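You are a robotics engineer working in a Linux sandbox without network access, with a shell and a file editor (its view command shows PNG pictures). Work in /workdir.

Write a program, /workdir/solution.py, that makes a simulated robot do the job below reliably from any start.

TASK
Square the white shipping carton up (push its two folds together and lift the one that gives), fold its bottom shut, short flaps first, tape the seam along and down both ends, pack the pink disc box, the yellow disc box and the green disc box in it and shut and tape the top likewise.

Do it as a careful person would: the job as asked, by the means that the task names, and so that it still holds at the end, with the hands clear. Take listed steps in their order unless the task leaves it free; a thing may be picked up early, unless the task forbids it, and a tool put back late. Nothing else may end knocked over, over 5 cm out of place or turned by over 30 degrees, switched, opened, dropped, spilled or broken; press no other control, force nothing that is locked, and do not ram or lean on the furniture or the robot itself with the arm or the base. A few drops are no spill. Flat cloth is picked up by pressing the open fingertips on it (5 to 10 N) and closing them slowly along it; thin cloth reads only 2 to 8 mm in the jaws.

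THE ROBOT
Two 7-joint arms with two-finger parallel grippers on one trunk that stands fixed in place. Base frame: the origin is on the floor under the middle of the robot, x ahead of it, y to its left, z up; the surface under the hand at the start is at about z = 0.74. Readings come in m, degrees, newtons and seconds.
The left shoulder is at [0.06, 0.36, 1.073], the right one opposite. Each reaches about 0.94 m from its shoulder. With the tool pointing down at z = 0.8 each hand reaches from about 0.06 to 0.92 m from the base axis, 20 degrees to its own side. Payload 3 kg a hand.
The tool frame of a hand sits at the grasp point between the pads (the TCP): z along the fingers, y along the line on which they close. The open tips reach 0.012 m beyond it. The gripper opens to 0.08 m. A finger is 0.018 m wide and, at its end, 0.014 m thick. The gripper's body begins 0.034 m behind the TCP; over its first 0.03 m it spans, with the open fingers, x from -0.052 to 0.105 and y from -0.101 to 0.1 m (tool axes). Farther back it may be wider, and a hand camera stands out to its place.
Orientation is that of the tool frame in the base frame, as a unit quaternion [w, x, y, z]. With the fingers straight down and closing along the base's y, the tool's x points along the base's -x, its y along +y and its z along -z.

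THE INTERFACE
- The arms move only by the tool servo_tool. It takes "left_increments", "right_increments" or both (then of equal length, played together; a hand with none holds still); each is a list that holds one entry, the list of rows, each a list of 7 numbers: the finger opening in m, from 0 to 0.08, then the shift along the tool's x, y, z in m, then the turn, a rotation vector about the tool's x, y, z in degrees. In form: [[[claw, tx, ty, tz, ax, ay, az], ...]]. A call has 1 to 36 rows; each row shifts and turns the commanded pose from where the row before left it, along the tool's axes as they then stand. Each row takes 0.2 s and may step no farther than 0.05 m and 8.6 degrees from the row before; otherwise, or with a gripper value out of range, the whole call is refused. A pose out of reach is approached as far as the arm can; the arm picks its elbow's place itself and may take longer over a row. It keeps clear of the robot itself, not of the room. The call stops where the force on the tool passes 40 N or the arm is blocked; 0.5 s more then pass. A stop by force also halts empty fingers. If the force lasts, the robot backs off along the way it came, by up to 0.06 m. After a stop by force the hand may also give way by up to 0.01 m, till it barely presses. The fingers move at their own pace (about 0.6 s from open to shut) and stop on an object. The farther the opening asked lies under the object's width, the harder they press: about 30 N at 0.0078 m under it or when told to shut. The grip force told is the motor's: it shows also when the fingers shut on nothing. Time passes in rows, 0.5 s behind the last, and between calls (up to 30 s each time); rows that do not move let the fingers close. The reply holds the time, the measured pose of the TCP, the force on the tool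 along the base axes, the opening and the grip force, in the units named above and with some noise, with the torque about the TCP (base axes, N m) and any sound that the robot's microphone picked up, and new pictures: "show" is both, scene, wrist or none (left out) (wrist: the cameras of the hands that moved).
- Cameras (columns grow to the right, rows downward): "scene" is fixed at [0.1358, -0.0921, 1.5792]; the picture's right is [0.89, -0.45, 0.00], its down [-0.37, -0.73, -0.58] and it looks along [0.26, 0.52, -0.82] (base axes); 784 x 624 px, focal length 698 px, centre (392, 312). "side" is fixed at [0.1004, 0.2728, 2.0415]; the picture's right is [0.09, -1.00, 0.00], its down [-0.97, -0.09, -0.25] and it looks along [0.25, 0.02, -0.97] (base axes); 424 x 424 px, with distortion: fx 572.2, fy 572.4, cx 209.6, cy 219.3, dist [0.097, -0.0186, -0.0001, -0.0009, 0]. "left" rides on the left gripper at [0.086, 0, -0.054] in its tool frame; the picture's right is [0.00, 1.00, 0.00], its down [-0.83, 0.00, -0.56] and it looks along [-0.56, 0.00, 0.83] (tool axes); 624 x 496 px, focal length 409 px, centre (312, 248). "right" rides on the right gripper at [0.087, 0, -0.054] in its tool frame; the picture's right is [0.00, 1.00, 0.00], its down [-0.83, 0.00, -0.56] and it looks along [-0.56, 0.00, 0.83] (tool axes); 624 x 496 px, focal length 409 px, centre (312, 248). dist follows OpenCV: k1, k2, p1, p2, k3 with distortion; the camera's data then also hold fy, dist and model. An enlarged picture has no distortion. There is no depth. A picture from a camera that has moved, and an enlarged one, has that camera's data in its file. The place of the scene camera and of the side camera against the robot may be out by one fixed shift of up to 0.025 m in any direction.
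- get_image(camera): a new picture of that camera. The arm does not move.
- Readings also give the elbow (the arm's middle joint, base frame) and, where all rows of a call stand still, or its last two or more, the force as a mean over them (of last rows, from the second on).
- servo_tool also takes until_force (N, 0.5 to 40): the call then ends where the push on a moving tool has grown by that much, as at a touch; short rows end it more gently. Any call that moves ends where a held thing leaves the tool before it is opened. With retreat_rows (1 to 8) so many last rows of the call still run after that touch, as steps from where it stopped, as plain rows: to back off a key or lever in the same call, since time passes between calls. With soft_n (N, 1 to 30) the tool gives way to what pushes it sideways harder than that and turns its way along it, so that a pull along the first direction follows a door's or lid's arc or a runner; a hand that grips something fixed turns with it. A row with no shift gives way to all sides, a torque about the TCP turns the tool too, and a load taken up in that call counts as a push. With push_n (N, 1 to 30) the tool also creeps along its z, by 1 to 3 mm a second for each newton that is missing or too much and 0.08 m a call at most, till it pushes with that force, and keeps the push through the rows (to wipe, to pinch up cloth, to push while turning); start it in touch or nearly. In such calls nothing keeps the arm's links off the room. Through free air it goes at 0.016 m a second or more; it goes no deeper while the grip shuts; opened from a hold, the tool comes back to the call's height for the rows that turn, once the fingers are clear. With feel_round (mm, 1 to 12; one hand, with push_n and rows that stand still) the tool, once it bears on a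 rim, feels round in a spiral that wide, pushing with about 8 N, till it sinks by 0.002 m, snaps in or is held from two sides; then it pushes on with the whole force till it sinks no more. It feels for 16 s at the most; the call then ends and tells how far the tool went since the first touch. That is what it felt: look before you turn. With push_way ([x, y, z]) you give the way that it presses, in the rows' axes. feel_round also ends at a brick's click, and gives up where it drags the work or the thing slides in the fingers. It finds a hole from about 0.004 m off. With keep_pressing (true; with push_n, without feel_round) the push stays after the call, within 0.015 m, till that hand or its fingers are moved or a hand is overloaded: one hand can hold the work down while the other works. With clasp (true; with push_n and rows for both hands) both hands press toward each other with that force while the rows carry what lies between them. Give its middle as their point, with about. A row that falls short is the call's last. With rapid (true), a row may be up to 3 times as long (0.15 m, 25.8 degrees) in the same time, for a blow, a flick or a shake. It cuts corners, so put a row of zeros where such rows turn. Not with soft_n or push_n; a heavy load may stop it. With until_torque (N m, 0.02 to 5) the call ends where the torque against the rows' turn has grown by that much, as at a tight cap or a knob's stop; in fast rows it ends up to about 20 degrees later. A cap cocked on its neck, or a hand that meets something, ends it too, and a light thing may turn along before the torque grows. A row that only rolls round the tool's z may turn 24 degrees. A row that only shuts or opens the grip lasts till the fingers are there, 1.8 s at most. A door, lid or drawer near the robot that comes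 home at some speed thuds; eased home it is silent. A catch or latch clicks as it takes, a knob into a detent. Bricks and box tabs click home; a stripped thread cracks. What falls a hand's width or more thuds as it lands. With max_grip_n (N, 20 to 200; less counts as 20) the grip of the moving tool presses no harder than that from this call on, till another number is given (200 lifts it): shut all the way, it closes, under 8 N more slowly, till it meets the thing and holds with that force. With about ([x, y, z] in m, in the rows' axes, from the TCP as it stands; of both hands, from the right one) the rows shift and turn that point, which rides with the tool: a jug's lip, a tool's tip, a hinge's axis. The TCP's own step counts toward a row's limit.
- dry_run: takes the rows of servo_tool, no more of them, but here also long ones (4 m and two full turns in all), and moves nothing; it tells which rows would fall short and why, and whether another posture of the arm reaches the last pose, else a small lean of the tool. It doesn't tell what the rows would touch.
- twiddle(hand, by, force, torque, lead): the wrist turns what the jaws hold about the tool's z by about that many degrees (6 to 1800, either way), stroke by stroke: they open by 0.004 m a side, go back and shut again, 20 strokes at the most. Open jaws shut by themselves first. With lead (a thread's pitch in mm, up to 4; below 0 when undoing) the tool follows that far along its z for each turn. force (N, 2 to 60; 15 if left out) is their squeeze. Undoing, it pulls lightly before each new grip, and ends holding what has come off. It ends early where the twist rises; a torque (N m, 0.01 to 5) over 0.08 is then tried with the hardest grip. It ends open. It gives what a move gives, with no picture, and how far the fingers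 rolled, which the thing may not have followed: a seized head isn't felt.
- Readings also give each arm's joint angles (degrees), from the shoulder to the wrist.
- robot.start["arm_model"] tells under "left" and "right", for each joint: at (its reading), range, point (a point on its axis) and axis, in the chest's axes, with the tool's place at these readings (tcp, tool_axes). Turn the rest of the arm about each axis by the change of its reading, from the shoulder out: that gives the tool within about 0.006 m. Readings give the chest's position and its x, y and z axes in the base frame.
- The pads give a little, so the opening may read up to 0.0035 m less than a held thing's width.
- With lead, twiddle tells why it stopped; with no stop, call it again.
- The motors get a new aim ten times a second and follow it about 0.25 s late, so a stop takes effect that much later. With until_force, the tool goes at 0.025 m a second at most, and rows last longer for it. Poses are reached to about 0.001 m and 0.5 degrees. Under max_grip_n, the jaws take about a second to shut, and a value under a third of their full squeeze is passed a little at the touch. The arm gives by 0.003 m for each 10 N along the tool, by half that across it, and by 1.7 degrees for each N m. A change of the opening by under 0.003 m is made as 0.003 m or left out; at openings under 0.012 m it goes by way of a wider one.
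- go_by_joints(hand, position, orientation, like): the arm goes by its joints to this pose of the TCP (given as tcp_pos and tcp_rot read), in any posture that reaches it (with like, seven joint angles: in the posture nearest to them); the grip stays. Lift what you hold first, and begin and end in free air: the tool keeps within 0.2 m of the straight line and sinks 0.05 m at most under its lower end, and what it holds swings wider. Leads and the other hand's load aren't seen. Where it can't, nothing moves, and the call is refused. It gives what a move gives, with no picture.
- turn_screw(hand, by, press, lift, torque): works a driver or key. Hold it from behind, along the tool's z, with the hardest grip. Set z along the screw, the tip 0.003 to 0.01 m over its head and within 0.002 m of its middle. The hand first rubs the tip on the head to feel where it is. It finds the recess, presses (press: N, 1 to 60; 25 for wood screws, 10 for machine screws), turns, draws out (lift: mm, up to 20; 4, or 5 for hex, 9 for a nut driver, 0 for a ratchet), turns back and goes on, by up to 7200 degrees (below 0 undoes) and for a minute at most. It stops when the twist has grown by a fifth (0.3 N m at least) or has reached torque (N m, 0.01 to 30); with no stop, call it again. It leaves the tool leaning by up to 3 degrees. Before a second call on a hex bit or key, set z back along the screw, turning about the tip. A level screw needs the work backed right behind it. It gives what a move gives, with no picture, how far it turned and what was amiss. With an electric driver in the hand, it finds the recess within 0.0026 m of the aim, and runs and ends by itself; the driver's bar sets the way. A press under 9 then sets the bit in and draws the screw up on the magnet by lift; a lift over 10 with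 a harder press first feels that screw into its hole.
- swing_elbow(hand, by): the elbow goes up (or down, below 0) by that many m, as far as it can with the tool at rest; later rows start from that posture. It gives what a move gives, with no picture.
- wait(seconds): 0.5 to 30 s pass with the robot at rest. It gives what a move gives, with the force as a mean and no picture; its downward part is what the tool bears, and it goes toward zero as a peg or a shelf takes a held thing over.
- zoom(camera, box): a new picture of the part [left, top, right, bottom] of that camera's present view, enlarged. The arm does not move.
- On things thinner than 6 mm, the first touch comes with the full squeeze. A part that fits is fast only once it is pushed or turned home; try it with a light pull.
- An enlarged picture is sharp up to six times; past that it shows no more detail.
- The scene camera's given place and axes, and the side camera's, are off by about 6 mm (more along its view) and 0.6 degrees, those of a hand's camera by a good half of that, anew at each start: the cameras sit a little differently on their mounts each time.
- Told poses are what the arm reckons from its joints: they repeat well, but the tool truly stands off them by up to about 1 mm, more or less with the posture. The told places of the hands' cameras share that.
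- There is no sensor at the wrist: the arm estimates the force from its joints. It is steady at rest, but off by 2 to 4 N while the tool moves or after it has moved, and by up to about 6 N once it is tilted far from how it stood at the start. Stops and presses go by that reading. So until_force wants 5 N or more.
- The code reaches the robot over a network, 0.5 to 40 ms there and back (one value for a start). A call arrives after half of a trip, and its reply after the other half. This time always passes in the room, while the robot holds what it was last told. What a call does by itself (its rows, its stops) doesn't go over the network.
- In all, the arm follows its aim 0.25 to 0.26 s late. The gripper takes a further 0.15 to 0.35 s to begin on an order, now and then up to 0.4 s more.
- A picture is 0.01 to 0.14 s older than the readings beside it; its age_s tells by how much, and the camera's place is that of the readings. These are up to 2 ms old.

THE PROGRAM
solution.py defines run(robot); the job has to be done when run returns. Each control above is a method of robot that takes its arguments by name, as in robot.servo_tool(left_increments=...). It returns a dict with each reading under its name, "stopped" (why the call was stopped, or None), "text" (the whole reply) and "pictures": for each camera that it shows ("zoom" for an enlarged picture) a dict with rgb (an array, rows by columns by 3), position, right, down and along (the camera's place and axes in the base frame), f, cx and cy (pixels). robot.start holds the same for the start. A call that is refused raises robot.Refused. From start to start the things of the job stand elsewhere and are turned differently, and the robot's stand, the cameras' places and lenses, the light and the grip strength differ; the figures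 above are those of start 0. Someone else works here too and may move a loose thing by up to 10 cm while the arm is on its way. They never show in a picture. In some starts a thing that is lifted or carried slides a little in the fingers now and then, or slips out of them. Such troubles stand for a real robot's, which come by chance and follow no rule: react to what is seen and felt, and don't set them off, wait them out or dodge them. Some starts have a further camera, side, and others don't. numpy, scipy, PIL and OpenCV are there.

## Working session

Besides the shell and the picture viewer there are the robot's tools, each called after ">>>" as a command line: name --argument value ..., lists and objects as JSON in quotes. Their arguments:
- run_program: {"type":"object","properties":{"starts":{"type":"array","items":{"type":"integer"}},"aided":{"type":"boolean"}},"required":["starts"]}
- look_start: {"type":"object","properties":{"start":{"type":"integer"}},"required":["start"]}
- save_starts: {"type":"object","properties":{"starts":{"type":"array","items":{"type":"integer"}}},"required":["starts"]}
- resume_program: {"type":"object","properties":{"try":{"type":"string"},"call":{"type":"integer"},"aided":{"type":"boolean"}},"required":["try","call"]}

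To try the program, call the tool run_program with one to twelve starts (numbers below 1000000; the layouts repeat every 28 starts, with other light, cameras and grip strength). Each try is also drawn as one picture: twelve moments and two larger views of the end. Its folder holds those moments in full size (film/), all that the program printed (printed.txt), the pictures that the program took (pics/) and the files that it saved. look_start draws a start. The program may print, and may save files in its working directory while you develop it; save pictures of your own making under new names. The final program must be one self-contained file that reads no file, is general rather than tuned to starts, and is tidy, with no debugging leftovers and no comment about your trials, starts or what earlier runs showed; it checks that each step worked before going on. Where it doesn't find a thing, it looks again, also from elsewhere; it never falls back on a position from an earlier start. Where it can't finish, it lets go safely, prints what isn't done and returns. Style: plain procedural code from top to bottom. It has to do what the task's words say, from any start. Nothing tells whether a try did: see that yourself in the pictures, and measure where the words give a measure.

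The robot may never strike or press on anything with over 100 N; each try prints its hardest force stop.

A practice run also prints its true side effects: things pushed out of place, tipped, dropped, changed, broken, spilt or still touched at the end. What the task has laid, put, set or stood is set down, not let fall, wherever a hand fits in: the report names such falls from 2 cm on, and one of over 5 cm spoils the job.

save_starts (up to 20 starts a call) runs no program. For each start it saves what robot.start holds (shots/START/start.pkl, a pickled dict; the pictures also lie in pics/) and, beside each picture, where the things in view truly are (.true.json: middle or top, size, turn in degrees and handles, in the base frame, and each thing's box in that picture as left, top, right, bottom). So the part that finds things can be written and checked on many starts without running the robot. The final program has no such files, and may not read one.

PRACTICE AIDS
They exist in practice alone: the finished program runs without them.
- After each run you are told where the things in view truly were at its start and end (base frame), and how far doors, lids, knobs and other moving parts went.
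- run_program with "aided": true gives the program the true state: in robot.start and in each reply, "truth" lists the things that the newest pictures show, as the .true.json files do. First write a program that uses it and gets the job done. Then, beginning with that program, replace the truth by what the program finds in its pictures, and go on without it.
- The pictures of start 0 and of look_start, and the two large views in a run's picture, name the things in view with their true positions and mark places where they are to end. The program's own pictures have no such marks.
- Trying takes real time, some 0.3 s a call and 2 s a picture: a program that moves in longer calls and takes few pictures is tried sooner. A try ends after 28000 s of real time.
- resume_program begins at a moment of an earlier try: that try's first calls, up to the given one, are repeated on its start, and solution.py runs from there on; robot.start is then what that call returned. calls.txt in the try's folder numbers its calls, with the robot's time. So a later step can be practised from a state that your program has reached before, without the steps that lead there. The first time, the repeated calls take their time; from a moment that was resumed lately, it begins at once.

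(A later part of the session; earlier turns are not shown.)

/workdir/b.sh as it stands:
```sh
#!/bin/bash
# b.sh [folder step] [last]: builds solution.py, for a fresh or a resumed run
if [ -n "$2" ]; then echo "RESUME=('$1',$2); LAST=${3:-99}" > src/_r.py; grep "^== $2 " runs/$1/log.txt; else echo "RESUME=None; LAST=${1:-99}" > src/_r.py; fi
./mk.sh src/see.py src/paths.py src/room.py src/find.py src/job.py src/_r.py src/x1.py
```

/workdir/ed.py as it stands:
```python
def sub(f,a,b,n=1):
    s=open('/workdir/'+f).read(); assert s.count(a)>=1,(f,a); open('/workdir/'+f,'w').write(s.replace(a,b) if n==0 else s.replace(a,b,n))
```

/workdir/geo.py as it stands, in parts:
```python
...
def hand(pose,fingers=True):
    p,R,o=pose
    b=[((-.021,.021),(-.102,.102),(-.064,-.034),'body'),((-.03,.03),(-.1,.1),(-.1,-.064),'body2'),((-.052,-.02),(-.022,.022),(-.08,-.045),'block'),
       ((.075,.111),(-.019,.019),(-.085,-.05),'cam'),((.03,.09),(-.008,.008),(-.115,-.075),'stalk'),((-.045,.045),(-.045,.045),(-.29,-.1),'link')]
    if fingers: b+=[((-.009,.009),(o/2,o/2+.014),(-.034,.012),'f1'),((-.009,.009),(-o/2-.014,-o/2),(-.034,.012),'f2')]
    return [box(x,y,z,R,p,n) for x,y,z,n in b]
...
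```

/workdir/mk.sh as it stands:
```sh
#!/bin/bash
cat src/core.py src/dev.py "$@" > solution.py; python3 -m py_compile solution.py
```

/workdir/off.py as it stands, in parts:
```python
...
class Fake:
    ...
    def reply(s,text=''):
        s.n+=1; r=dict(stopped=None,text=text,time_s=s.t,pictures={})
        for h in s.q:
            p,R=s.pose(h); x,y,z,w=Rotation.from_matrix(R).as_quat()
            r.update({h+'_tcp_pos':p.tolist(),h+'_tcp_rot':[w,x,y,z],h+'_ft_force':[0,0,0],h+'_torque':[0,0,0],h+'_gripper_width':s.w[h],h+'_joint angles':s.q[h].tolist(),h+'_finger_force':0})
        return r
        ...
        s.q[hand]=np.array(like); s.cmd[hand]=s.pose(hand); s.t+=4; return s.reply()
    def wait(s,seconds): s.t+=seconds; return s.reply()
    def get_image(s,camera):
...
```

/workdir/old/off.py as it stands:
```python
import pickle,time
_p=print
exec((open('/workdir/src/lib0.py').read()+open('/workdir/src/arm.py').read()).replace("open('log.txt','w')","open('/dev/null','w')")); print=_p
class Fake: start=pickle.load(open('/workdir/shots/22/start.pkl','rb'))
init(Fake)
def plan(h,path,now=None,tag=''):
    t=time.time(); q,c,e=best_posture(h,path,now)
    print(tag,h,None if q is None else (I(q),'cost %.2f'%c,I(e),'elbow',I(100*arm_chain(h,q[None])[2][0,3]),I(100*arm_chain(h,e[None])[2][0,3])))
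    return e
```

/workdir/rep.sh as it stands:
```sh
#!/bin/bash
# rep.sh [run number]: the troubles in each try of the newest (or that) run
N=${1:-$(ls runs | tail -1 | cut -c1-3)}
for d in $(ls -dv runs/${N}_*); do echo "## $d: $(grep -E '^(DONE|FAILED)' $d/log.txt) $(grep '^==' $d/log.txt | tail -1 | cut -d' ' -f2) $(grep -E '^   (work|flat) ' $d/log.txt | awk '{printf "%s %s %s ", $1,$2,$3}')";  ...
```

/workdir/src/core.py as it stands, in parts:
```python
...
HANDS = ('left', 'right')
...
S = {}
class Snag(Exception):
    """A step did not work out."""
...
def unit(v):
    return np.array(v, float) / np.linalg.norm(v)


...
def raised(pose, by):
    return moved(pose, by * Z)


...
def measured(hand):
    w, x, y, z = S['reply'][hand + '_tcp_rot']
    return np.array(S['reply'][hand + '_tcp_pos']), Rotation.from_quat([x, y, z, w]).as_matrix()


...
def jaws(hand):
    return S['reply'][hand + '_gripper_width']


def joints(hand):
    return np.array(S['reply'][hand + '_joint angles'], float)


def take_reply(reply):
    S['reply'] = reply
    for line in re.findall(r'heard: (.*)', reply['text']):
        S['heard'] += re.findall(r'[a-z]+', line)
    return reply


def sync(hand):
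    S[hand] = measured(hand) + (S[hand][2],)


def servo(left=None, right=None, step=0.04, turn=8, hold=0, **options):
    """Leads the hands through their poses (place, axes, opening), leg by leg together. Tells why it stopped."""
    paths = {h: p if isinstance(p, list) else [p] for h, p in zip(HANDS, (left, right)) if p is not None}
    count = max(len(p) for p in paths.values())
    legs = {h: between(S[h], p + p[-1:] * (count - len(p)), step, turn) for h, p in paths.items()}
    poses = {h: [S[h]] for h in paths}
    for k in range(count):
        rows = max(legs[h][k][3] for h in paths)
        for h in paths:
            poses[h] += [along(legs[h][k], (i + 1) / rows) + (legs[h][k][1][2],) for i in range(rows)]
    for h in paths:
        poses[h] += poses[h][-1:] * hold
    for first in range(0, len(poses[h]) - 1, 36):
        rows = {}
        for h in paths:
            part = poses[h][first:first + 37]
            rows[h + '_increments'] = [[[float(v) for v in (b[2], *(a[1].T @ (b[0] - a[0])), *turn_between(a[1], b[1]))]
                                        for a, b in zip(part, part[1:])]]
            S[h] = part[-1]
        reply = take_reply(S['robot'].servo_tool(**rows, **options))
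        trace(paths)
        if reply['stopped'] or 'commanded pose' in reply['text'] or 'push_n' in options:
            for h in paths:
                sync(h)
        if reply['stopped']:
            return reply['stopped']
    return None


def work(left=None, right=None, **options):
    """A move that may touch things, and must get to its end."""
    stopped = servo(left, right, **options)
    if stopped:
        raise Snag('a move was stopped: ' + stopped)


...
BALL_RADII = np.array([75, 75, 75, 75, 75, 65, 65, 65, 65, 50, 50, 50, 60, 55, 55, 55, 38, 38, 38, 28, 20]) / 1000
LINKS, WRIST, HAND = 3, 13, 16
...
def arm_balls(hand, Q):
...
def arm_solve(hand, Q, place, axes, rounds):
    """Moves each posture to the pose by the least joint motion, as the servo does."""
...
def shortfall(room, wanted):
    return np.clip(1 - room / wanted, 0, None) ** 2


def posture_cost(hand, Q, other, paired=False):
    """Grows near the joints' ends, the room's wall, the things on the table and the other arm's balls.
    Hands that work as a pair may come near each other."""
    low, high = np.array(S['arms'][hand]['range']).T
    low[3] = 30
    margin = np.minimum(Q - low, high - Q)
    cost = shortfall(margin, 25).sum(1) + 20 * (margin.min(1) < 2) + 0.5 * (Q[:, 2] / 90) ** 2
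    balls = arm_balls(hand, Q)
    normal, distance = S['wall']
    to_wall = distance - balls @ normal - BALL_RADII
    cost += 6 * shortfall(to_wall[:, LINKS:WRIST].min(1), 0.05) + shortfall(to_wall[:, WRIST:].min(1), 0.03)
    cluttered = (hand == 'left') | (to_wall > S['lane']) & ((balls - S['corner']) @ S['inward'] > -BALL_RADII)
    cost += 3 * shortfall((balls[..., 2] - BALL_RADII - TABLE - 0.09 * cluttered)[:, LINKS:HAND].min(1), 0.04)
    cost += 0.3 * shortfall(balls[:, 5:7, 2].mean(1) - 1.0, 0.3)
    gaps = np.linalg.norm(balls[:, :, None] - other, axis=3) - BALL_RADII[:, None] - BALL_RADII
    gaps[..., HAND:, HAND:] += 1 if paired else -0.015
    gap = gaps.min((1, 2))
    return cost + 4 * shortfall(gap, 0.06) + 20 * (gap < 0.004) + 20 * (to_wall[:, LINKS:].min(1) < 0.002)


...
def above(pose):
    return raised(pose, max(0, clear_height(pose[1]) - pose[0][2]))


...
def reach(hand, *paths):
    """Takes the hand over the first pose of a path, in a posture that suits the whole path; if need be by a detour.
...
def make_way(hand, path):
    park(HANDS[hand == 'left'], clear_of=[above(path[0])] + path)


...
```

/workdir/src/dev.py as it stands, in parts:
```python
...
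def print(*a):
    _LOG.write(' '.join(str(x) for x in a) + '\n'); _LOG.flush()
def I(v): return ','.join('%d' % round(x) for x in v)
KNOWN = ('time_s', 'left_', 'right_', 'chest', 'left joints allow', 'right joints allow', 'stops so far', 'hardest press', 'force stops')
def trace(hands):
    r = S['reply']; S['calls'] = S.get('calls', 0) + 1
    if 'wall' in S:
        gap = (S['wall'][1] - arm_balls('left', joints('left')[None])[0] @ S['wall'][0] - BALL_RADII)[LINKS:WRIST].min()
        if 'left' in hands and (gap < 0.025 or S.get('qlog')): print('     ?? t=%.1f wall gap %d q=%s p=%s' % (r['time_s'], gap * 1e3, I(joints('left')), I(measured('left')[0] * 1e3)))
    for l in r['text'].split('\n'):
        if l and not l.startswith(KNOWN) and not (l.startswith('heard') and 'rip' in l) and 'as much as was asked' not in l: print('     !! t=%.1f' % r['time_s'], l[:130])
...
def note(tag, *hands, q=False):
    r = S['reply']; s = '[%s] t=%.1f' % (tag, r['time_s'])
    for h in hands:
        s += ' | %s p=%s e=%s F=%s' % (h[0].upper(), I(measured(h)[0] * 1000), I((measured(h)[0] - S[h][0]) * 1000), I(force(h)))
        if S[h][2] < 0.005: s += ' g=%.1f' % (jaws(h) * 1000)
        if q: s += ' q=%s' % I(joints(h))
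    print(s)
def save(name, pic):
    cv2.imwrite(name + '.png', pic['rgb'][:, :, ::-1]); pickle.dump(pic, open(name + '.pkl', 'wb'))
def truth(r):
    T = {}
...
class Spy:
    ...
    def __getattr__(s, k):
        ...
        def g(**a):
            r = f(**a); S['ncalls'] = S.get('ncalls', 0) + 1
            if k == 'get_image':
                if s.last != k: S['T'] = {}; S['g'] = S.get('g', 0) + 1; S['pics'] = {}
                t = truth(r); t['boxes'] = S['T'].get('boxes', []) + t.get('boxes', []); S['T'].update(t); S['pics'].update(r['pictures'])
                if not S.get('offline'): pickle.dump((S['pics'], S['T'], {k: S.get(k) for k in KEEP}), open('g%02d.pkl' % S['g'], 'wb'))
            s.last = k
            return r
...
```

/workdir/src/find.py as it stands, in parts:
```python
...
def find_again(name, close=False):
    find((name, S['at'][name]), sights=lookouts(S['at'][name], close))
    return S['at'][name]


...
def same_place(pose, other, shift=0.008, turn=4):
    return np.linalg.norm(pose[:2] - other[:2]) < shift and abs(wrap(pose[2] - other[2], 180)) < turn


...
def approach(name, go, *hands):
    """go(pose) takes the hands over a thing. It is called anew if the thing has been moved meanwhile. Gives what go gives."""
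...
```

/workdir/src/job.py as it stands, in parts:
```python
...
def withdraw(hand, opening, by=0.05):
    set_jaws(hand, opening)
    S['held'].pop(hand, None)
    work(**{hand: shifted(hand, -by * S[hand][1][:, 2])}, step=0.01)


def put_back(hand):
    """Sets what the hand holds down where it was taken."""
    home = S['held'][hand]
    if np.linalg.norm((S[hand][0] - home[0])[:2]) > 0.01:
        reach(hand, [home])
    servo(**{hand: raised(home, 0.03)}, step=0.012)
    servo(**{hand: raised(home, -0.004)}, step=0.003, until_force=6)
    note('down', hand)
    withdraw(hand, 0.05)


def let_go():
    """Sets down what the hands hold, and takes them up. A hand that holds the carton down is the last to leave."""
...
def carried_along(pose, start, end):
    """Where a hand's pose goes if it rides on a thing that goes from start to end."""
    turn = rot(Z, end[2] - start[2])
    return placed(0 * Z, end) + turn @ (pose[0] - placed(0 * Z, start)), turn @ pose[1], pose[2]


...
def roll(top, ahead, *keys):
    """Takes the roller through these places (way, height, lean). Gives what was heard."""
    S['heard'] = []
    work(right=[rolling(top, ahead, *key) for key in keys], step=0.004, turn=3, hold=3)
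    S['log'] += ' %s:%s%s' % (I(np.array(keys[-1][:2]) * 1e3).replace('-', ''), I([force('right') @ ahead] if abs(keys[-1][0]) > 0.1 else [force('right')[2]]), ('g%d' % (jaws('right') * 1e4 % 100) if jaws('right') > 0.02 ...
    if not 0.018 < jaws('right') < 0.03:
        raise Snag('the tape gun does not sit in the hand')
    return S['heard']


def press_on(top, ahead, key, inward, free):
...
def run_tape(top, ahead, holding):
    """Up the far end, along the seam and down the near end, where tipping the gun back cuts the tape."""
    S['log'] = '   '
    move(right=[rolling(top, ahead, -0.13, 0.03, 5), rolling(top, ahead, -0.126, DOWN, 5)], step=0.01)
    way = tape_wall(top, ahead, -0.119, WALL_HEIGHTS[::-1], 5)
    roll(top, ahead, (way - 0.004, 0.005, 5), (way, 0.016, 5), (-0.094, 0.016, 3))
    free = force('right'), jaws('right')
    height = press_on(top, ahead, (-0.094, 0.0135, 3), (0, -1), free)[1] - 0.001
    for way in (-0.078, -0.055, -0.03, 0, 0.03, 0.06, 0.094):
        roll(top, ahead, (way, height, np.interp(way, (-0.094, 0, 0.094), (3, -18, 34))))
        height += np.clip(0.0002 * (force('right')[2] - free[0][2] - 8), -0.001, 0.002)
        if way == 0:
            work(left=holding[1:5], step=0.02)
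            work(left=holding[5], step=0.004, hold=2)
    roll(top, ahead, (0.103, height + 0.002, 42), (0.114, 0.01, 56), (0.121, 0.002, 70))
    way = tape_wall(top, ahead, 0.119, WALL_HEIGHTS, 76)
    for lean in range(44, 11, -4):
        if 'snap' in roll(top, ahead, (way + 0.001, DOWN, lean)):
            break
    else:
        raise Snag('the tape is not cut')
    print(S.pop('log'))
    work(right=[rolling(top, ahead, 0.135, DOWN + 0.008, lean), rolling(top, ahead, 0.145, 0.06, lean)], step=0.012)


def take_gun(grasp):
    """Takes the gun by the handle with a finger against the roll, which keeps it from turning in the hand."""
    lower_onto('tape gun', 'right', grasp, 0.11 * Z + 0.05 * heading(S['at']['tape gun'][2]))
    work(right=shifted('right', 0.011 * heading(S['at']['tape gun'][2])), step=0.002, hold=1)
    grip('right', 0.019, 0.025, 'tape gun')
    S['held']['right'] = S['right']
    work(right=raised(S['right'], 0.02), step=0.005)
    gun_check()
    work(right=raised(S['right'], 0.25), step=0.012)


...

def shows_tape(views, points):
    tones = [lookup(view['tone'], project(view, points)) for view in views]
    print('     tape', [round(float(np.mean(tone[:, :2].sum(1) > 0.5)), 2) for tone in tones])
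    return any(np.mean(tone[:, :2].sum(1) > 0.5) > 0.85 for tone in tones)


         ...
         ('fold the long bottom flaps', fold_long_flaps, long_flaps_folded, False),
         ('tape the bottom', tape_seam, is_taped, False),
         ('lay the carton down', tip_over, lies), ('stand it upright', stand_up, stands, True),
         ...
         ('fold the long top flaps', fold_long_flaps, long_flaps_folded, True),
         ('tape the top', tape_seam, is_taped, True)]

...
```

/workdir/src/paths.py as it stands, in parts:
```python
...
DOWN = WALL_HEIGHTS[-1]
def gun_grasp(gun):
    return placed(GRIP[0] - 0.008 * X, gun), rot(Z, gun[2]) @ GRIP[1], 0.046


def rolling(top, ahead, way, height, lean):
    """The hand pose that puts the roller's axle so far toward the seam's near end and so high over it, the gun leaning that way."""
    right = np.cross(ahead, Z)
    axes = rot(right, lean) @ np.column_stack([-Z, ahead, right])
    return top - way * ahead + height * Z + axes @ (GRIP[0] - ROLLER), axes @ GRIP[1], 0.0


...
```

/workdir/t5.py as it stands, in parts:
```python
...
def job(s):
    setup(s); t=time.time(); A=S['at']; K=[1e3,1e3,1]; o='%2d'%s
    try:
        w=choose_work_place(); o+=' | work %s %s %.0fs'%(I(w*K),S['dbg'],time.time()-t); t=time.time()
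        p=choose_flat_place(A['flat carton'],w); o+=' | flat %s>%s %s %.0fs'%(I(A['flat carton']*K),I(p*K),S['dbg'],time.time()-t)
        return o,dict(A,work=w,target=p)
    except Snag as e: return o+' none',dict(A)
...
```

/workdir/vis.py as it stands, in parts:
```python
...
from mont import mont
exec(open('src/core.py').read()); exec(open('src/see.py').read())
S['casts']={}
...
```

```bash
cd /workdir && python3 - <<'E'
from ed import sub
sub('src/core.py',"""        trace(paths)
        if reply['stopped'] or 'commanded pose' in reply['text'] or 'push_n' in options:
            for h in paths:
                sync(h)
""","""        trace(paths, rows)
        if reply['stopped'] or 'commanded pose' in reply['text']:
            for h in paths:
                sync(h)
        if 'left' in paths:
            keep_off_wall()
""")
sub('src/core.py',"""def servo(left=None""","""def keep_off_wall():
    \"\"\"Raises the left elbow if the servo has let it swing out toward the room's wall.\"\"\"
    for _ in range(3):
        balls = arm_balls('left', joints('left')[None])[0]
        shoulder, elbow, wrist = balls[1:3].mean(0), balls[5:7].mean(0), balls[WRIST - 1]
        outward = unit(np.cross(Z, wrist - shoulder))
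        if wall_gaps(balls)[LINKS:WRIST].min() > 0.03 or (elbow - shoulder) @ outward < 0.02:
            return
        print('SNAG elbow', I(joints('left')))
        take_reply(S['robot'].swing_elbow(hand='left', by=0.012))


def servo(left=None""")
sub('src/core.py',"""def posture_cost(""","""def wall_gaps(balls):
    normal, distance = S['wall']
    return distance - balls @ normal - BALL_RADII


def posture_cost(""")
sub('src/core.py',"""    normal, distance = S['wall']
    to_wall = distance - balls @ normal - BALL_RADII
    cost += 6 * shortfall(to_wall[:, LINKS:WRIST].min(1), 0.05) + shortfall(to_wall[:, WRIST:].min(1), 0.03)""","""    to_wall = wall_gaps(balls)
    cost += 6 * shortfall(to_wall[:, LINKS:WRIST].min(1) - 0.004, 0.046) + shortfall(to_wall[:, WRIST:].min(1), 0.03)""")
sub('src/core.py',"20 * (to_wall[:, LINKS:].min(1) < 0.002)","20 * (to_wall[:, LINKS:WRIST].min(1) < 0.01) + 20 * (to_wall[:, WRIST:].min(1) < 0.002)")
sub('src/dev.py',"def trace(hands):","def trace(hands, rows):")
sub('src/dev.py',"""    for l in r['text'].split""","""    for h in hands:
        if h in S.get('before', {}) and not r['stopped'] and not S.get('offline'):
            q, (p, R) = S['before'][h][0][None], S['before'][h][1]
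            for row in rows[h + '_increments'][0]:
                p, R = p + R @ row[1:4], R @ Rotation.from_rotvec(row[4:], degrees=True).as_matrix()
                q = arm_solve(h, q, p, R, 2)[0]
            if np.abs(q[0] - joints(h)).max() > 15: print('     ?? t=%.1f %s drift from %s to %s not %s' % (r['time_s'], h, I(S['before'][h][0]), I(joints(h)), I(q[0])))
    for l in r['text'].split""")
sub('src/dev.py',"""            r = f(**a); S['ncalls']""","""            if k == 'servo_tool': S['before'] = {h: (joints(h), measured(h)) for h in HANDS}
            r = f(**a); S['ncalls']""")
sub('src/job.py',"""    S['held']['right'] = S['right']
    work(right=raised(S['right'], 0.02), step=0.005)""","""    S['held']['right'] = carried_along(S['right'], S['at']['tape gun'], S.setdefault('gun place', S['at']['tape gun']))
    work(right=raised(S['right'], 0.02), step=0.005)""")
sub('src/job.py',"""    note('down', hand)
    withdraw(hand, 0.05)
""","""    note('down', hand)
    if hand == 'right' and jaws(hand) > 0.015:
        S['at']['tape gun'] = S.pop('gun place')
    withdraw(hand, 0.05)
""")
sub('src/job.py',"""def shows_tape(""","""def return_gun():
    \"\"\"Takes the gun back to its place if it has slipped from the hand.\"\"\"
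    def go(gun):
        grasp = gun_grasp(gun)
        make_way('right', [grasp])
        reach('right', [grasp, above(grasp), carried_along(above(grasp), gun, S['gun place'])])
        return grasp

    if 'gun place' in S and not same_place(find_again('tape gun'), S['gun place'], 0.02, 12):
        take_gun(approach('tape gun', go, 'right'))
        put_back('right')
    S.pop('gun place', None)


def shows_tape(""")
sub('src/job.py',"""('tape the bottom', tape_seam, is_taped, False),""","""('tape the bottom', tape_seam, is_taped, False),""")
sub('src/job.py',"""('tape the top', tape_seam, is_taped, True)]""","""('tape the top', tape_seam, is_taped, True), ('put the tape gun back', return_gun, None)]""")
E
cat sim.py
```

```text
"""Offline kinematic run of the whole job: python3 sim.py [-v] [-s seed] layouts"""
import sys,os,time,pickle,traceback
args=sys.argv[1:]; VERB='-v' in args; args=[a for a in args if a!='-v']; SEED=0; LASTK=99
if '-s' in args: i=args.index('-s'); SEED=int(args[i+1]); del args[i:i+2]
if '-l' in args: i=args.index('-l'); LASTK=int(args[i+1]); del args[i:i+2]
sys.argv=sys.argv[:1]
from t5 import *
import geo; G=geo.g
def sim(s):
    S.clear(); S['offline']=1; f=fresh(s); S.update(pickle.load(open('v/layouts.pkl','rb'))[s]); S['plans']=0; out=[]; rng=np.random.default_rng(s+100*SEED); t0=time.time(); A=S['at']
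    if SEED:
        for n in COLOURS+('tape gun','flat carton'): A[n]=A[n]+rng.normal(0,1,3)*(.006,.006,3)
    st=dict(k=0,bad={},n=0)
    def P(*a):
        t=' '.join(str(x) for x in a)
        if VERB or any(w in t for w in ('SNAG','work ','flat ','shift','stand ')) and 'not done' not in t: out.append('[%d]'%st['k']+t.replace('Trouble while trying to ','')[:170])
    def flag(kind,v,worse=min):
        k=(st['k'],kind); st['bad'][k]=worse(st['bad'].get(k,v),v)
    def watch(f):
        B={h:arm_balls(h,f.q[h][None])[0] for h in HANDS}
        g=np.linalg.norm(B['left'][:,None]-B['right'],axis=2)-BALL_RADII[:,None]-BALL_RADII; g[HAND:,HAND:]=1
        if g.min()<.008: flag('arms',int(g.min()*1e3))
        for h in HANDS:
            w=(S['wall'][1]-B[h]@S['wall'][0]-BALL_RADII)[LINKS:].min()
            if w<.004: flag('wall',int(w*1e3))
            lo,hi=np.array(S['arms'][h]['range']).T; m=np.minimum(f.q[h]-lo,hi-f.q[h])
            if m.min()<1: flag(h[0]+'lim%d'%(m.argmin()+1),int(m.min()))
            if h in f.cmd:
                e=np.linalg.norm(f.pose(h)[0]-f.cmd[h][0])
                if e>.003 and f.cmd[h][0][2]<1.06 or e>.045: flag(h[0]+'miss',int(e*1e3),max)
    f.watch=watch
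    def tp(hand,rank,byj,track):
        if rank>3: flag(hand[0]+'rank',round(float(rank),1),max)
        if VERB: P('   reach',hand,'%.1f'%rank,'J' if byj else 's',I(track[0]),'->',I(track[-1]))
    def find(*guesses,sights=None):
        next(iter(sights or [0]),None); name,pose=guesses[0]; pose=np.array(pose,float)
        if len(guesses)>1:
            pose[:3]+=rng.normal(0,1,3)*(.003,.003,1)
            if name=='standing sleeve' and st['k']==4: pose[2]+=3
            if st['k']==13: pose[:2]-=.012*heading(pose[2])[:2]
            if st['k']==14: pose[:2]-=.01*heading(pose[2]+90)[:2]
            if name=='flat carton': pose[2]=guesses[0][1][2]+rng.normal(0,1.5)
        A[name]=pose; return name,[0]
    def force(h):
        st['n']+=h=='left'; return heading(S['work'][2]+90)*st['n']*6*(h=='left')
    def roll(top,ahead,*keys):
        G['work'](right=[rolling(top,ahead,*k) for k in keys],step=0.01,turn=6); w,h,l=keys[-1]
        return ['rip']*int(abs(w)<.1115 and h<.0125)+['snap']*int(w>0 and h<-.03 and l<=28)
    def is_packed(c): G['park'](*HANDS); del A[c]; return True
    def fit_flaps(v,sh,pose,fl): return pose
    def set_jaws(h,o): G['work'](**{h:S[h][:2]+(o,)}); return o
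    G.update(print=P,trace=lambda h:None,trace_plan=tp,find=find,look=lambda *h:[0],seen_again=lambda n,*h:A[n],grip=lambda h,*a:set_jaws(h,0.),
             force=force,roll=roll,fit_flaps=fit_flaps,refine=lambda v,s,p,r:p,shows_tape=lambda *a:True,brief=lambda T:'',trouble=lambda:None,gun_check=lambda:None)
    G.setdefault('plan0',G['plan']); PL=[]
    def plan_spy(*a): PL.append(a); return G['plan0'](*a)
    G['plan']=plan_spy
    def explain(hand,path,standing,working=None):
        now=joints(hand)[None]; Q=postures(hand,path[0]); other=standing if working is None else working
        P('PLAN',hand,'now',I(now[0]),'to',I(path[0][0]*1e3),'n=%d'%len(Q),'paired' if working is not None else '','servo way %.1f'%follow(hand,now,[S[hand],path[0]],standing)[0][0])
        if len(Q):
            c,tr=follow(hand,Q,path,other); k=c.argmin(); mid=now+(Q[k]-now)*np.linspace(.1,.9,7)[:,None]
            P('  cost %.1f jway %s'%(c[k],I(posture_cost(hand,mid,standing[0]))),'along',I([posture_cost(hand,q[None],other[min(i,len(other)-1)],len(other)>1)[0] for i,q in enumerate(tr[k])]))
            geo.print=P; cs=[posture_cost(hand,q[None],other[min(i,len(other)-1)],len(other)>1)[0] for i,q in enumerate(tr[k])]; i=int(np.argmax(cs)); why(hand,tr[k][i:i+1],other[min(i,len(other)-1):]); why(hand,mid[posture_cost(hand,mid,standing[0]).argmax()][None],standing)
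    S.update(T={},form='flat carton',work=np.r_[placed(np.array([0.2,-0.43,0]),A['wall'])[:2],A['wall'][2]])
    res='ok'
    try:
        G['park'](*HANDS)
        for k,step in enumerate(G['STEPS']):
            if k==0 or k>LASTK: continue
            st['k']=k; step=list(step)
            if step[2] is G['is_packed']: step[2]=is_packed
            st['failed']=0
            try: step[1](*step[3:]); ok=step[2] is None or step[2](*step[3:])
            except Snag as e:
                P('SNAG',e); ok=False
                if VERB:
                    for a in PL[-3:]: explain(*a)
            if not ok: res='FAIL %d'%k; break
    except Exception: res='CRASH '+traceback.format_exc()
    bad=' '.join('%d:%s=%s'%(k,n,v) for (k,n),v in st['bad'].items())
    if VERB: return '\n'.join(['%2d %s'%(s,res)]+out+[bad])
    short=' '.join(' '.join(o.split()[1:4]) if 'SNAG' not in o else o for o in out).replace('work','W').replace('flat','F').replace('shift ','').replace('stand ','').replace('right ','R').replace('left ','L')
    return '%2d %s %.0fs | %s | %s'%(s,res,time.time()-t0,short,bad)
if __name__=='__main__':
    L=[int(a) for a in args] or [k for k in range(28) if k not in (8,25)]
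    with Pool(2) as Pl:
        for r in Pl.imap(sim,L,1): print(r,flush=True)
```

```bash
cd /workdir && python3 - <<'E'
from ed import sub
sub('src/job.py',"""    S['heard'] = []
    work(right=[rolling(top, ahead, *key) for key in keys], step=0.004, turn=3, hold=3)
""","""    before = len(S['heard'])
    work(right=[rolling(top, ahead, *key) for key in keys], step=0.004, turn=3, hold=3)
""")
sub('src/job.py',"''.join(w[0].upper() for w in S['heard']))","''.join(w[0].upper() for w in S['heard'][before:]))")
sub('src/job.py',"""    return S['heard']

""","""    return S['heard'][before:]


def tape_is_cut():
    return [sound for sound in S['heard'] if sound in ('rip', 'snap')][-1:] == ['snap']

""")
sub('src/job.py',"""    for lean in range(44, 11, -4):
        if 'snap' in roll(top, ahead, (way + 0.001, DOWN, lean)):
            break
    else:
        raise Snag('the tape is not cut')
""","""    for lean in range(44, 11, -4):
        roll(top, ahead, (way + 0.001, DOWN, lean))
        if tape_is_cut():
            break
""")
sub('src/job.py',"""('tape the bottom', tape_seam, is_taped, False),""","""('tape the bottom', tape_seam, is_taped, False), ('put the tape gun back', return_gun, None),""")
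sub('sim.py',"st['k']==13","st['k']==14 and 1")
sub('sim.py',"if st['k']==14: pose","if st['k']==15: pose")
sub('sim.py',"trace=lambda h:None","trace=lambda *h:None")
sub('sim.py',"return ['rip']*int(abs(w)<.1115 and h<.0125)+['snap']*int(w>0 and h<-.03 and l<=28)","r=['rip']*int(abs(w)<.1115 and h<.0125)+['snap']*int(w>0 and h<-.03 and l<=28); S['heard']+=r; return r")
sub('off.py',"    def wait(","    def swing_elbow(s,hand,by): return s.reply()\n    def wait(")
E
grep -h "119,40" runs/080_*/log.txt | grep -o " 1[01][0-9],40:[^ ]*S.*" | cut -c1-80 | head -30; grep -n "not cut" -r src
```

```text
 114,40:-6S
 115,40:-5S
 114,40:-5S
 114,40:-1S
 117,40:-2S
 112,40:-1g22S
 114,40:0g24SR
 114,40:-1S
 114,40:-1SRSRSRSR
 112,40:-6g22S
 114,40:-5g22SRSRSR
 114,40:1S
 108,40:-4S 107,40:-5 108,40:3g25 108,40:2g25 108,40:0g25 108,40:-1g25 108,40:-3
 115,40:2SRSRSRSR
 114,40:-2S
 117,40:-3SRSRSRSR
 112,40:-1g25S
 115,40:-2g25SR
 112,40:-2S
 112,40:-5S
 112,40:0S
 114,40:-1S
 112,40:-8S
 114,40:-10S
```

```bash
cd /workdir && python3 - <<'E'
from ed import sub
sub('src/job.py',"""        roll(top, ahead, (way + 0.001, DOWN, lean))
        if tape_is_cut():
            break
""","""        if tape_is_cut() or 'snap' in roll(top, ahead, (way + 0.001, DOWN, lean)):
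            break
""")
E
timeout 570 python3 sim.py 1 2 3 4 5 6 7 9 10 17 22 23 24 26 27 | cut -c1-220
```

```text
 1 ok 34s | W 541,80,-1 0.4+0.1 F 529,80,-6 0.7+0.9 R24 R25 | 
 2 ok 38s | W 559,86,0 0.6+0.1 F 562,122,-20 2.2+1.0 pink 604,334,118 R33 R25 | 
 3 ok 49s | [0]SNAG elbow 6,-70,-13,165,-12,85,3 [0]SNAG elbow 6,-70,-13,165,-12,85,3 [0]SNAG elbow 6,-70,-13,165,-12,85,3 W 492,105,8 0.4+0.8 F 414,106,6 0.8+2.0 R24 R25 pink 402,461,330 [16]SNAG elbow 46,-21,-30,139,36
 4 ok 41s | W 528,126,0 0.1+0.2 F 555,180,-10 1.0+1.1 R43 R25 | 
 5 ok 37s | W 513,163,5 0.2+0.5 F 492,158,14 1.0+1.0 R24 R25 green 529,583,-122 | 
 6 ok 29s | W 511,136,1 0.2+0.4 F 483,160,16 2.0+1.0 R24 R25 | 
 7 ok 41s | W 505,75,0 0.2+0.3 F 430,90,5 0.4+1.0 R24 R25 green 446,505,194 | 
 9 ok 48s | W 533,147,0 0.3+0.2 F 530,180,-25 2.4+1.9 pink 486,357,166 R33 R25 yellow 608,516,-154 | 
10 ok 39s | W 570,102,-6 1.0+0.3 F 555,135,-25 1.9+1.0 yellow 520,247,-56 R33 R25 pink 528,449,-24 | 
17 ok 43s | W 509,90,2 0.1+0.3 F 525,147,-28 1.8+1.0 R33 R25 pink 474,536,333 yellow 683,506,206 | 11:wall=3 11:llim7=-2
22 ok 29s | W 525,88,1 0.2+0.1 F 554,140,-9 0.6+0.9 R43 R25 | 12:wall=3
23 ok 33s | W 559,97,0 0.5+0.1 F 532,54,0 0.4+0.9 R24 R25 yellow 670,312,-9 | 
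24 ok 24s | W 552,79,0 0.5+0.1 F 494,55,0 0.7+0.9 R24 R25 | 
26 ok 28s | W 528,106,0 0.1+0.1 F 570,175,-15 1.1+0.9 R43 R25 | 
27 ok 40s | W 487,113,6 0.2+0.7 F 445,95,10 1.0+1.3 R24 R25 | 2:llim7=0 12:arms=4
```

```bash
cd /workdir && sed -i 's/\[LINKS:WRIST\].min() > 0.03 or/[LINKS:WRIST].min() > 0.022 or/' src/core.py && sed -i 's/"SNAG|!!|shift|snag\\\]"/"SNAG|!!|\\?\\?|shift|snag\\]"/' rep.sh && cat rep.sh | tail -1 | cut -c150-330 && ./b.sh
```

```text
^   (work|flat) ' $d/log.txt | awk '{printf "%s %s %s ", $1,$2,$3}')"; grep -E "SNAG|!!|\?\?|shift|snag\]" $d/log.txt | grep -v "heard: snap" | sed -e 's/Trouble while trying to //;
```

>>> run_program --starts '[29,30,31,32,33,34,37,45,50,51,52,55]' --aided true

```text
start 29: the program ran to its end; ended at 1000 s after 403 calls; force stops 0; side effects: none; picture: runs/083_start29/film.png
truly, at the start (base frame, m): white shipping carton middle [0.634, 0.234, 0.741], turned -99.0 degrees; disc box middle [0.47, 0.375, 0.778], turned 111.0 degrees; white shipping carton inside top [0.59, 0.241, 0.813], turned -99.0 degrees; disc box middle [0.609, 0.514, 0.778], turned -98.0 degrees; disc box middle [0.548, 0.405, 0.778], turned 112.0 degrees; white shipping carton back bottom flap middle [0.528, 0.108, 0.75], turned to 0.0 degrees (shut 90.0, open 0.0); white shipping carton right bottom flap middle [0.527, 0.078, 0.744], turned to -0.0 degrees (shut 90.0, open 0.0); white shipping carton back wall middle [0.613, 0.096, 0.75], turned to 178.0 degrees (shut 90.0, open 0.0); white shipping carton left bottom flap middle [0.557, 0.276, 0.747], turned to 0.0 degrees (shut 90.0, open 0.0); white shipping carton back top flap middle [0.697, 0.083, 0.75], turned to 0.0 degrees (shut 90.0, open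 0.0); white shipping carton front bottom flap middle [0.549, 0.247, 0.741], turned to 0.0 degrees (shut 90.0, open 0.0); white shipping carton left wall middle [0.638, 0.264, 0.747], turned to 2.0 degrees (shut 90.0, open 0.0); red tape gun middle [0.688, -0.159, 0.769], turned -5.0 degrees; white shipping carton front top flap middle [0.718, 0.221, 0.741], turned to 0.0 degrees (shut 90.0, open 0.0); white shipping carton left top flap middle [0.72, 0.251, 0.747], turned to 0.0 degrees (shut 90.0, open 0.0)
truly, at the end (base frame, m): white shipping carton middle [0.57, 0.145, 0.791], turned 2.0 degrees; disc box middle [0.618, 0.101, 0.784], turned -178.0 degrees; disc box middle [0.62, 0.05, 0.784], turned -178.0 degrees; disc box middle [0.525, 0.07, 0.784], turned 2.0 degrees; white shipping carton left top flap middle [0.507, 0.071, 0.838], turned to 90.0 degrees (shut 90.0, open 0.0); white shipping carton back top flap middle [0.574, 0.037, 0.841], turned to 90.1 degrees (shut 90.0, open 0.0); white shipping carton front top flap middle [0.572, 0.109, 0.841], turned to 90.3 degrees (shut 90.0, open 0.0); white shipping carton left wall middle [0.471, 0.07, 0.791], turned to 89.9 degrees (shut 90.0, open 0.0)
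truly, parts that move: white shipping carton back bottom flap turns from 90 (shut) to 0 (open) degrees: 0 at the start, -1.7 to 90.3 on the way, 90 at the end; white shipping carton right bottom flap turns from 90 (shut) to 0 (open) degrees: -0 at the start, -0 to 108 on the way, 89.7 at the end; white shipping carton back wall turns from 90 (shut) to 0 (open) degrees: 178 at the start, 48.7 to 178 on the way, 90.1 at the end; white shipping carton left bottom flap turns from 90 (shut) to 0 (open) degrees: 0 at the start, 0 to 108 on the way, 89.7 at the end; white shipping carton back top flap turns from 90 (shut) to 0 (open) degrees: 0 at the start, -107 to 90.3 on the way, 90.1 at the end; white shipping carton front bottom flap turns from 90 (shut) to 0 (open) degrees: 0 at the start, -1.5 to 90.3 on the way, 90 at the end; white shipping carton left wall turns from 90 (shut) to 0 (open) degrees: 2 at the start, 2 to 131.3 on the way, 89.9 at the end; white shipping carton front top flap turns from 90 (shut) to 0 (open) degrees: 0 at the start, -106.1 to 90.3 on the way, 90.3 at the end

start 30: the program ran to its end; ended at 839 s after 368 calls; force stops 0; side effects: none; picture: runs/083_start30/film.png
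truly, at the start (base frame, m): white shipping carton middle [0.553, 0.167, 0.741], turned -88.0 degrees; disc box middle [0.604, 0.334, 0.778], turned 118.0 degrees; white shipping carton inside top [0.508, 0.166, 0.813], turned -88.0 degrees; disc box middle [0.476, 0.361, 0.778], turned 31.0 degrees; disc box middle [0.737, 0.426, 0.778], turned 119.0 degrees; white shipping carton back bottom flap middle [0.473, 0.024, 0.75], turned to 0.0 degrees (shut 90.0, open 0.0); white shipping carton right bottom flap middle [0.477, -0.006, 0.744], turned to -0.0 degrees (shut 90.0, open 0.0); white shipping carton back wall middle [0.558, 0.027, 0.75], turned to 178.0 degrees (shut 90.0, open 0.0); white shipping carton right wall middle [0.559, -0.003, 0.744], turned to 2.0 degrees (shut 90.0, open 0.0); white shipping carton back top flap middle [0.643, 0.03, 0.75], turned to 0.0 degrees (shut 90.0, open 0.0); white shipping carton right top flap middle [0.641, 0.0, 0.744], turned to -0.0 degrees (shut 90.0, open 0.0); white shipping carton front bottom flap middle [0.468, 0.164, 0.741], turned to 0.0 degrees (shut 90.0, open 0.0); white shipping carton left bottom flap middle [0.47, 0.194, 0.747], turned to 0.0 degrees (shut 90.0, open 0.0); white shipping carton left wall middle [0.552, 0.197, 0.747], turned to 2.0 degrees (shut 90.0, open 0.0); red tape gun middle [0.66, -0.159, 0.769], turned 31.0 degrees; white shipping carton front top flap middle [0.638, 0.17, 0.741], turned to 0.0 degrees (shut 90.0, open 0.0)
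truly, at the end (base frame, m): white shipping carton middle [0.554, 0.174, 0.791], turned 0.0 degrees; disc box middle [0.603, 0.131, 0.784], turned 0.0 degrees; white shipping carton inside top [0.554, 0.103, 0.747], turned 0.0 degrees; disc box middle [0.601, 0.079, 0.784], turned -179.0 degrees; disc box middle [0.782, 0.242, 0.756], turned 36.0 degrees; white shipping carton back top flap middle [0.555, 0.001, 0.86], turned to -58.0 degrees (shut 90.0, open 0.0); white shipping carton left top flap middle [0.453, 0.102, 0.873], turned to 1.3 degrees (shut 90.0, open 0.0); white shipping carton front top flap middle [0.554, 0.204, 0.86], turned to -58.6 degrees (shut 90.0, open 0.0); white shipping carton right top flap middle [0.655, 0.103, 0.873], turned to 1.0 degrees (shut 90.0, open 0.0); white shipping carton back wall middle [0.554, 0.031, 0.791], turned to 90.2 degrees (shut 90.0, open 0.0)
truly, parts that move: white shipping carton back bottom flap turns from 90 (shut) to 0 (open) degrees: 0 at the start, -1.7 to 90.3 on the way, 90 at the end; white shipping carton right bottom flap turns from 90 (shut) to 0 (open) degrees: -0 at the start, -0 to 111.1 on the way, 89.8 at the end; white shipping carton back wall turns from 90 (shut) to 0 (open) degrees: 178 at the start, 49.4 to 178 on the way, 90.2 at the end; white shipping carton right wall turns from 90 (shut) to 0 (open) degrees: 2 at the start, 2 to 130.6 on the way, 89.8 at the end; white shipping carton back top flap turns from 90 (shut) to 0 (open) degrees: 0 at the start, -106 to 2.6 on the way, -58 at the end; white shipping carton right top flap turns from 90 (shut) to 0 (open) degrees: -0 at the start, -0 to 1.3 on the way, 1 at the end; white shipping carton front bottom flap turns from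 90 (shut) to 0 (open) degrees: 0 at the start, -1.5 to 90.3 on the way, 90.1 at the end; white shipping carton left bottom flap turns from 90 (shut) to 0 (open) degrees: 0 at the start, 0 to 105.4 on the way, 89.8 at the end

start 31: the program ran to its end; ended at 1076 s after 438 calls; force stops 0; side effects: none; picture: runs/083_start31/film.png
truly, at the start (base frame, m): disc box middle [0.402, 0.461, 0.778], turned 150.0 degrees; white shipping carton inside top [0.508, 0.202, 0.813], turned -128.0 degrees; disc box middle [0.524, 0.417, 0.778], turned -158.0 degrees; disc box middle [0.633, 0.428, 0.778], turned 103.0 degrees; white shipping carton back top flap middle [0.526, 0.012, 0.75], turned to 0.0 degrees (shut 90.0, open 0.0); white shipping carton back wall middle [0.458, 0.064, 0.75], turned to 178.0 degrees (shut 90.0, open 0.0); white shipping carton right top flap middle [0.505, -0.01, 0.744], turned to -0.0 degrees (shut 90.0, open 0.0); white shipping carton right wall middle [0.439, 0.04, 0.744], turned to 2.0 degrees (shut 90.0, open 0.0); white shipping carton back bottom flap middle [0.39, 0.116, 0.75], turned to 0.0 degrees (shut 90.0, open 0.0); white shipping carton right bottom flap middle [0.374, 0.09, 0.744], turned to -0.0 degrees (shut 90.0, open 0.0); white shipping carton front top flap middle [0.611, 0.123, 0.741], turned to 0.0 degrees (shut 90.0, open 0.0); white shipping carton left top flap middle [0.627, 0.149, 0.747], turned to 0.0 degrees (shut 90.0, open 0.0); white shipping carton left wall middle [0.561, 0.199, 0.747], turned to 2.0 degrees (shut 90.0, open 0.0); red tape gun middle [0.52, -0.198, 0.769], turned 3.0 degrees; white shipping carton front bottom flap middle [0.475, 0.227, 0.741], turned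 to 0.0 degrees (shut 90.0, open 0.0); white shipping carton left bottom flap middle [0.496, 0.249, 0.747], turned to 0.0 degrees (shut 90.0, open 0.0)
truly, at the end (base frame, m): white shipping carton middle [0.488, 0.178, 0.791], turned 7.0 degrees; white shipping carton inside top [0.496, 0.107, 0.747], turned 7.0 degrees; disc box middle [0.545, 0.084, 0.784], turned 7.0 degrees; disc box middle [0.452, 0.1, 0.784], turned -173.0 degrees; white shipping carton left top flap middle [0.431, 0.099, 0.838], turned to 90.0 degrees (shut 90.0, open 0.0); white shipping carton back top flap middle [0.501, 0.071, 0.841], turned to 90.1 degrees (shut 90.0, open 0.0); white shipping carton front top flap middle [0.492, 0.143, 0.841], turned to 90.3 degrees (shut 90.0, open 0.0); white shipping carton back wall middle [0.505, 0.036, 0.791], turned to 90.2 degrees (shut 90.0, open 0.0); white shipping carton right top flap middle [0.562, 0.115, 0.838], turned to 90.0 degrees (shut 90.0, open 0.0); white shipping carton left wall middle [0.396, 0.095, 0.791], turned to 89.8 degrees (shut 90.0, open 0.0)
truly, parts that move: white shipping carton back top flap turns from 90 (shut) to 0 (open) degrees: 0 at the start, -105.9 to 90.3 on the way, 90.1 at the end; white shipping carton back wall turns from 90 (shut) to 0 (open) degrees: 178 at the start, 48.9 to 178 on the way, 90.2 at the end; white shipping carton right top flap turns from 90 (shut) to 0 (open) degrees: -0 at the start, -0 to 100.5 on the way, 90 at the end; white shipping carton right wall turns from 90 (shut) to 0 (open) degrees: 2 at the start, 2 to 131.1 on the way, 89.8 at the end; white shipping carton back bottom flap turns from 90 (shut) to 0 (open) degrees: 0 at the start, -1.6 to 90.3 on the way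, 90 at the end; white shipping carton right bottom flap turns from 90 (shut) to 0 (open) degrees: -0 at the start, -0 to 107.2 on the way, 89.7 at the end; white shipping carton front top flap turns from 90 (shut) to 0 (open) degrees: 0 at the start, -106.9 to 90.3 on the way, 90.3 at the end; white shipping carton left top flap turns from 90 (shut) to 0 (open) degrees: 0 at the start, 0 to 101.8 on the way, 90 at the end

start 32: the program ran to its end; ended at 709 s after 302 calls; force stops 0; side effects: none; picture: runs/083_start32/film.png
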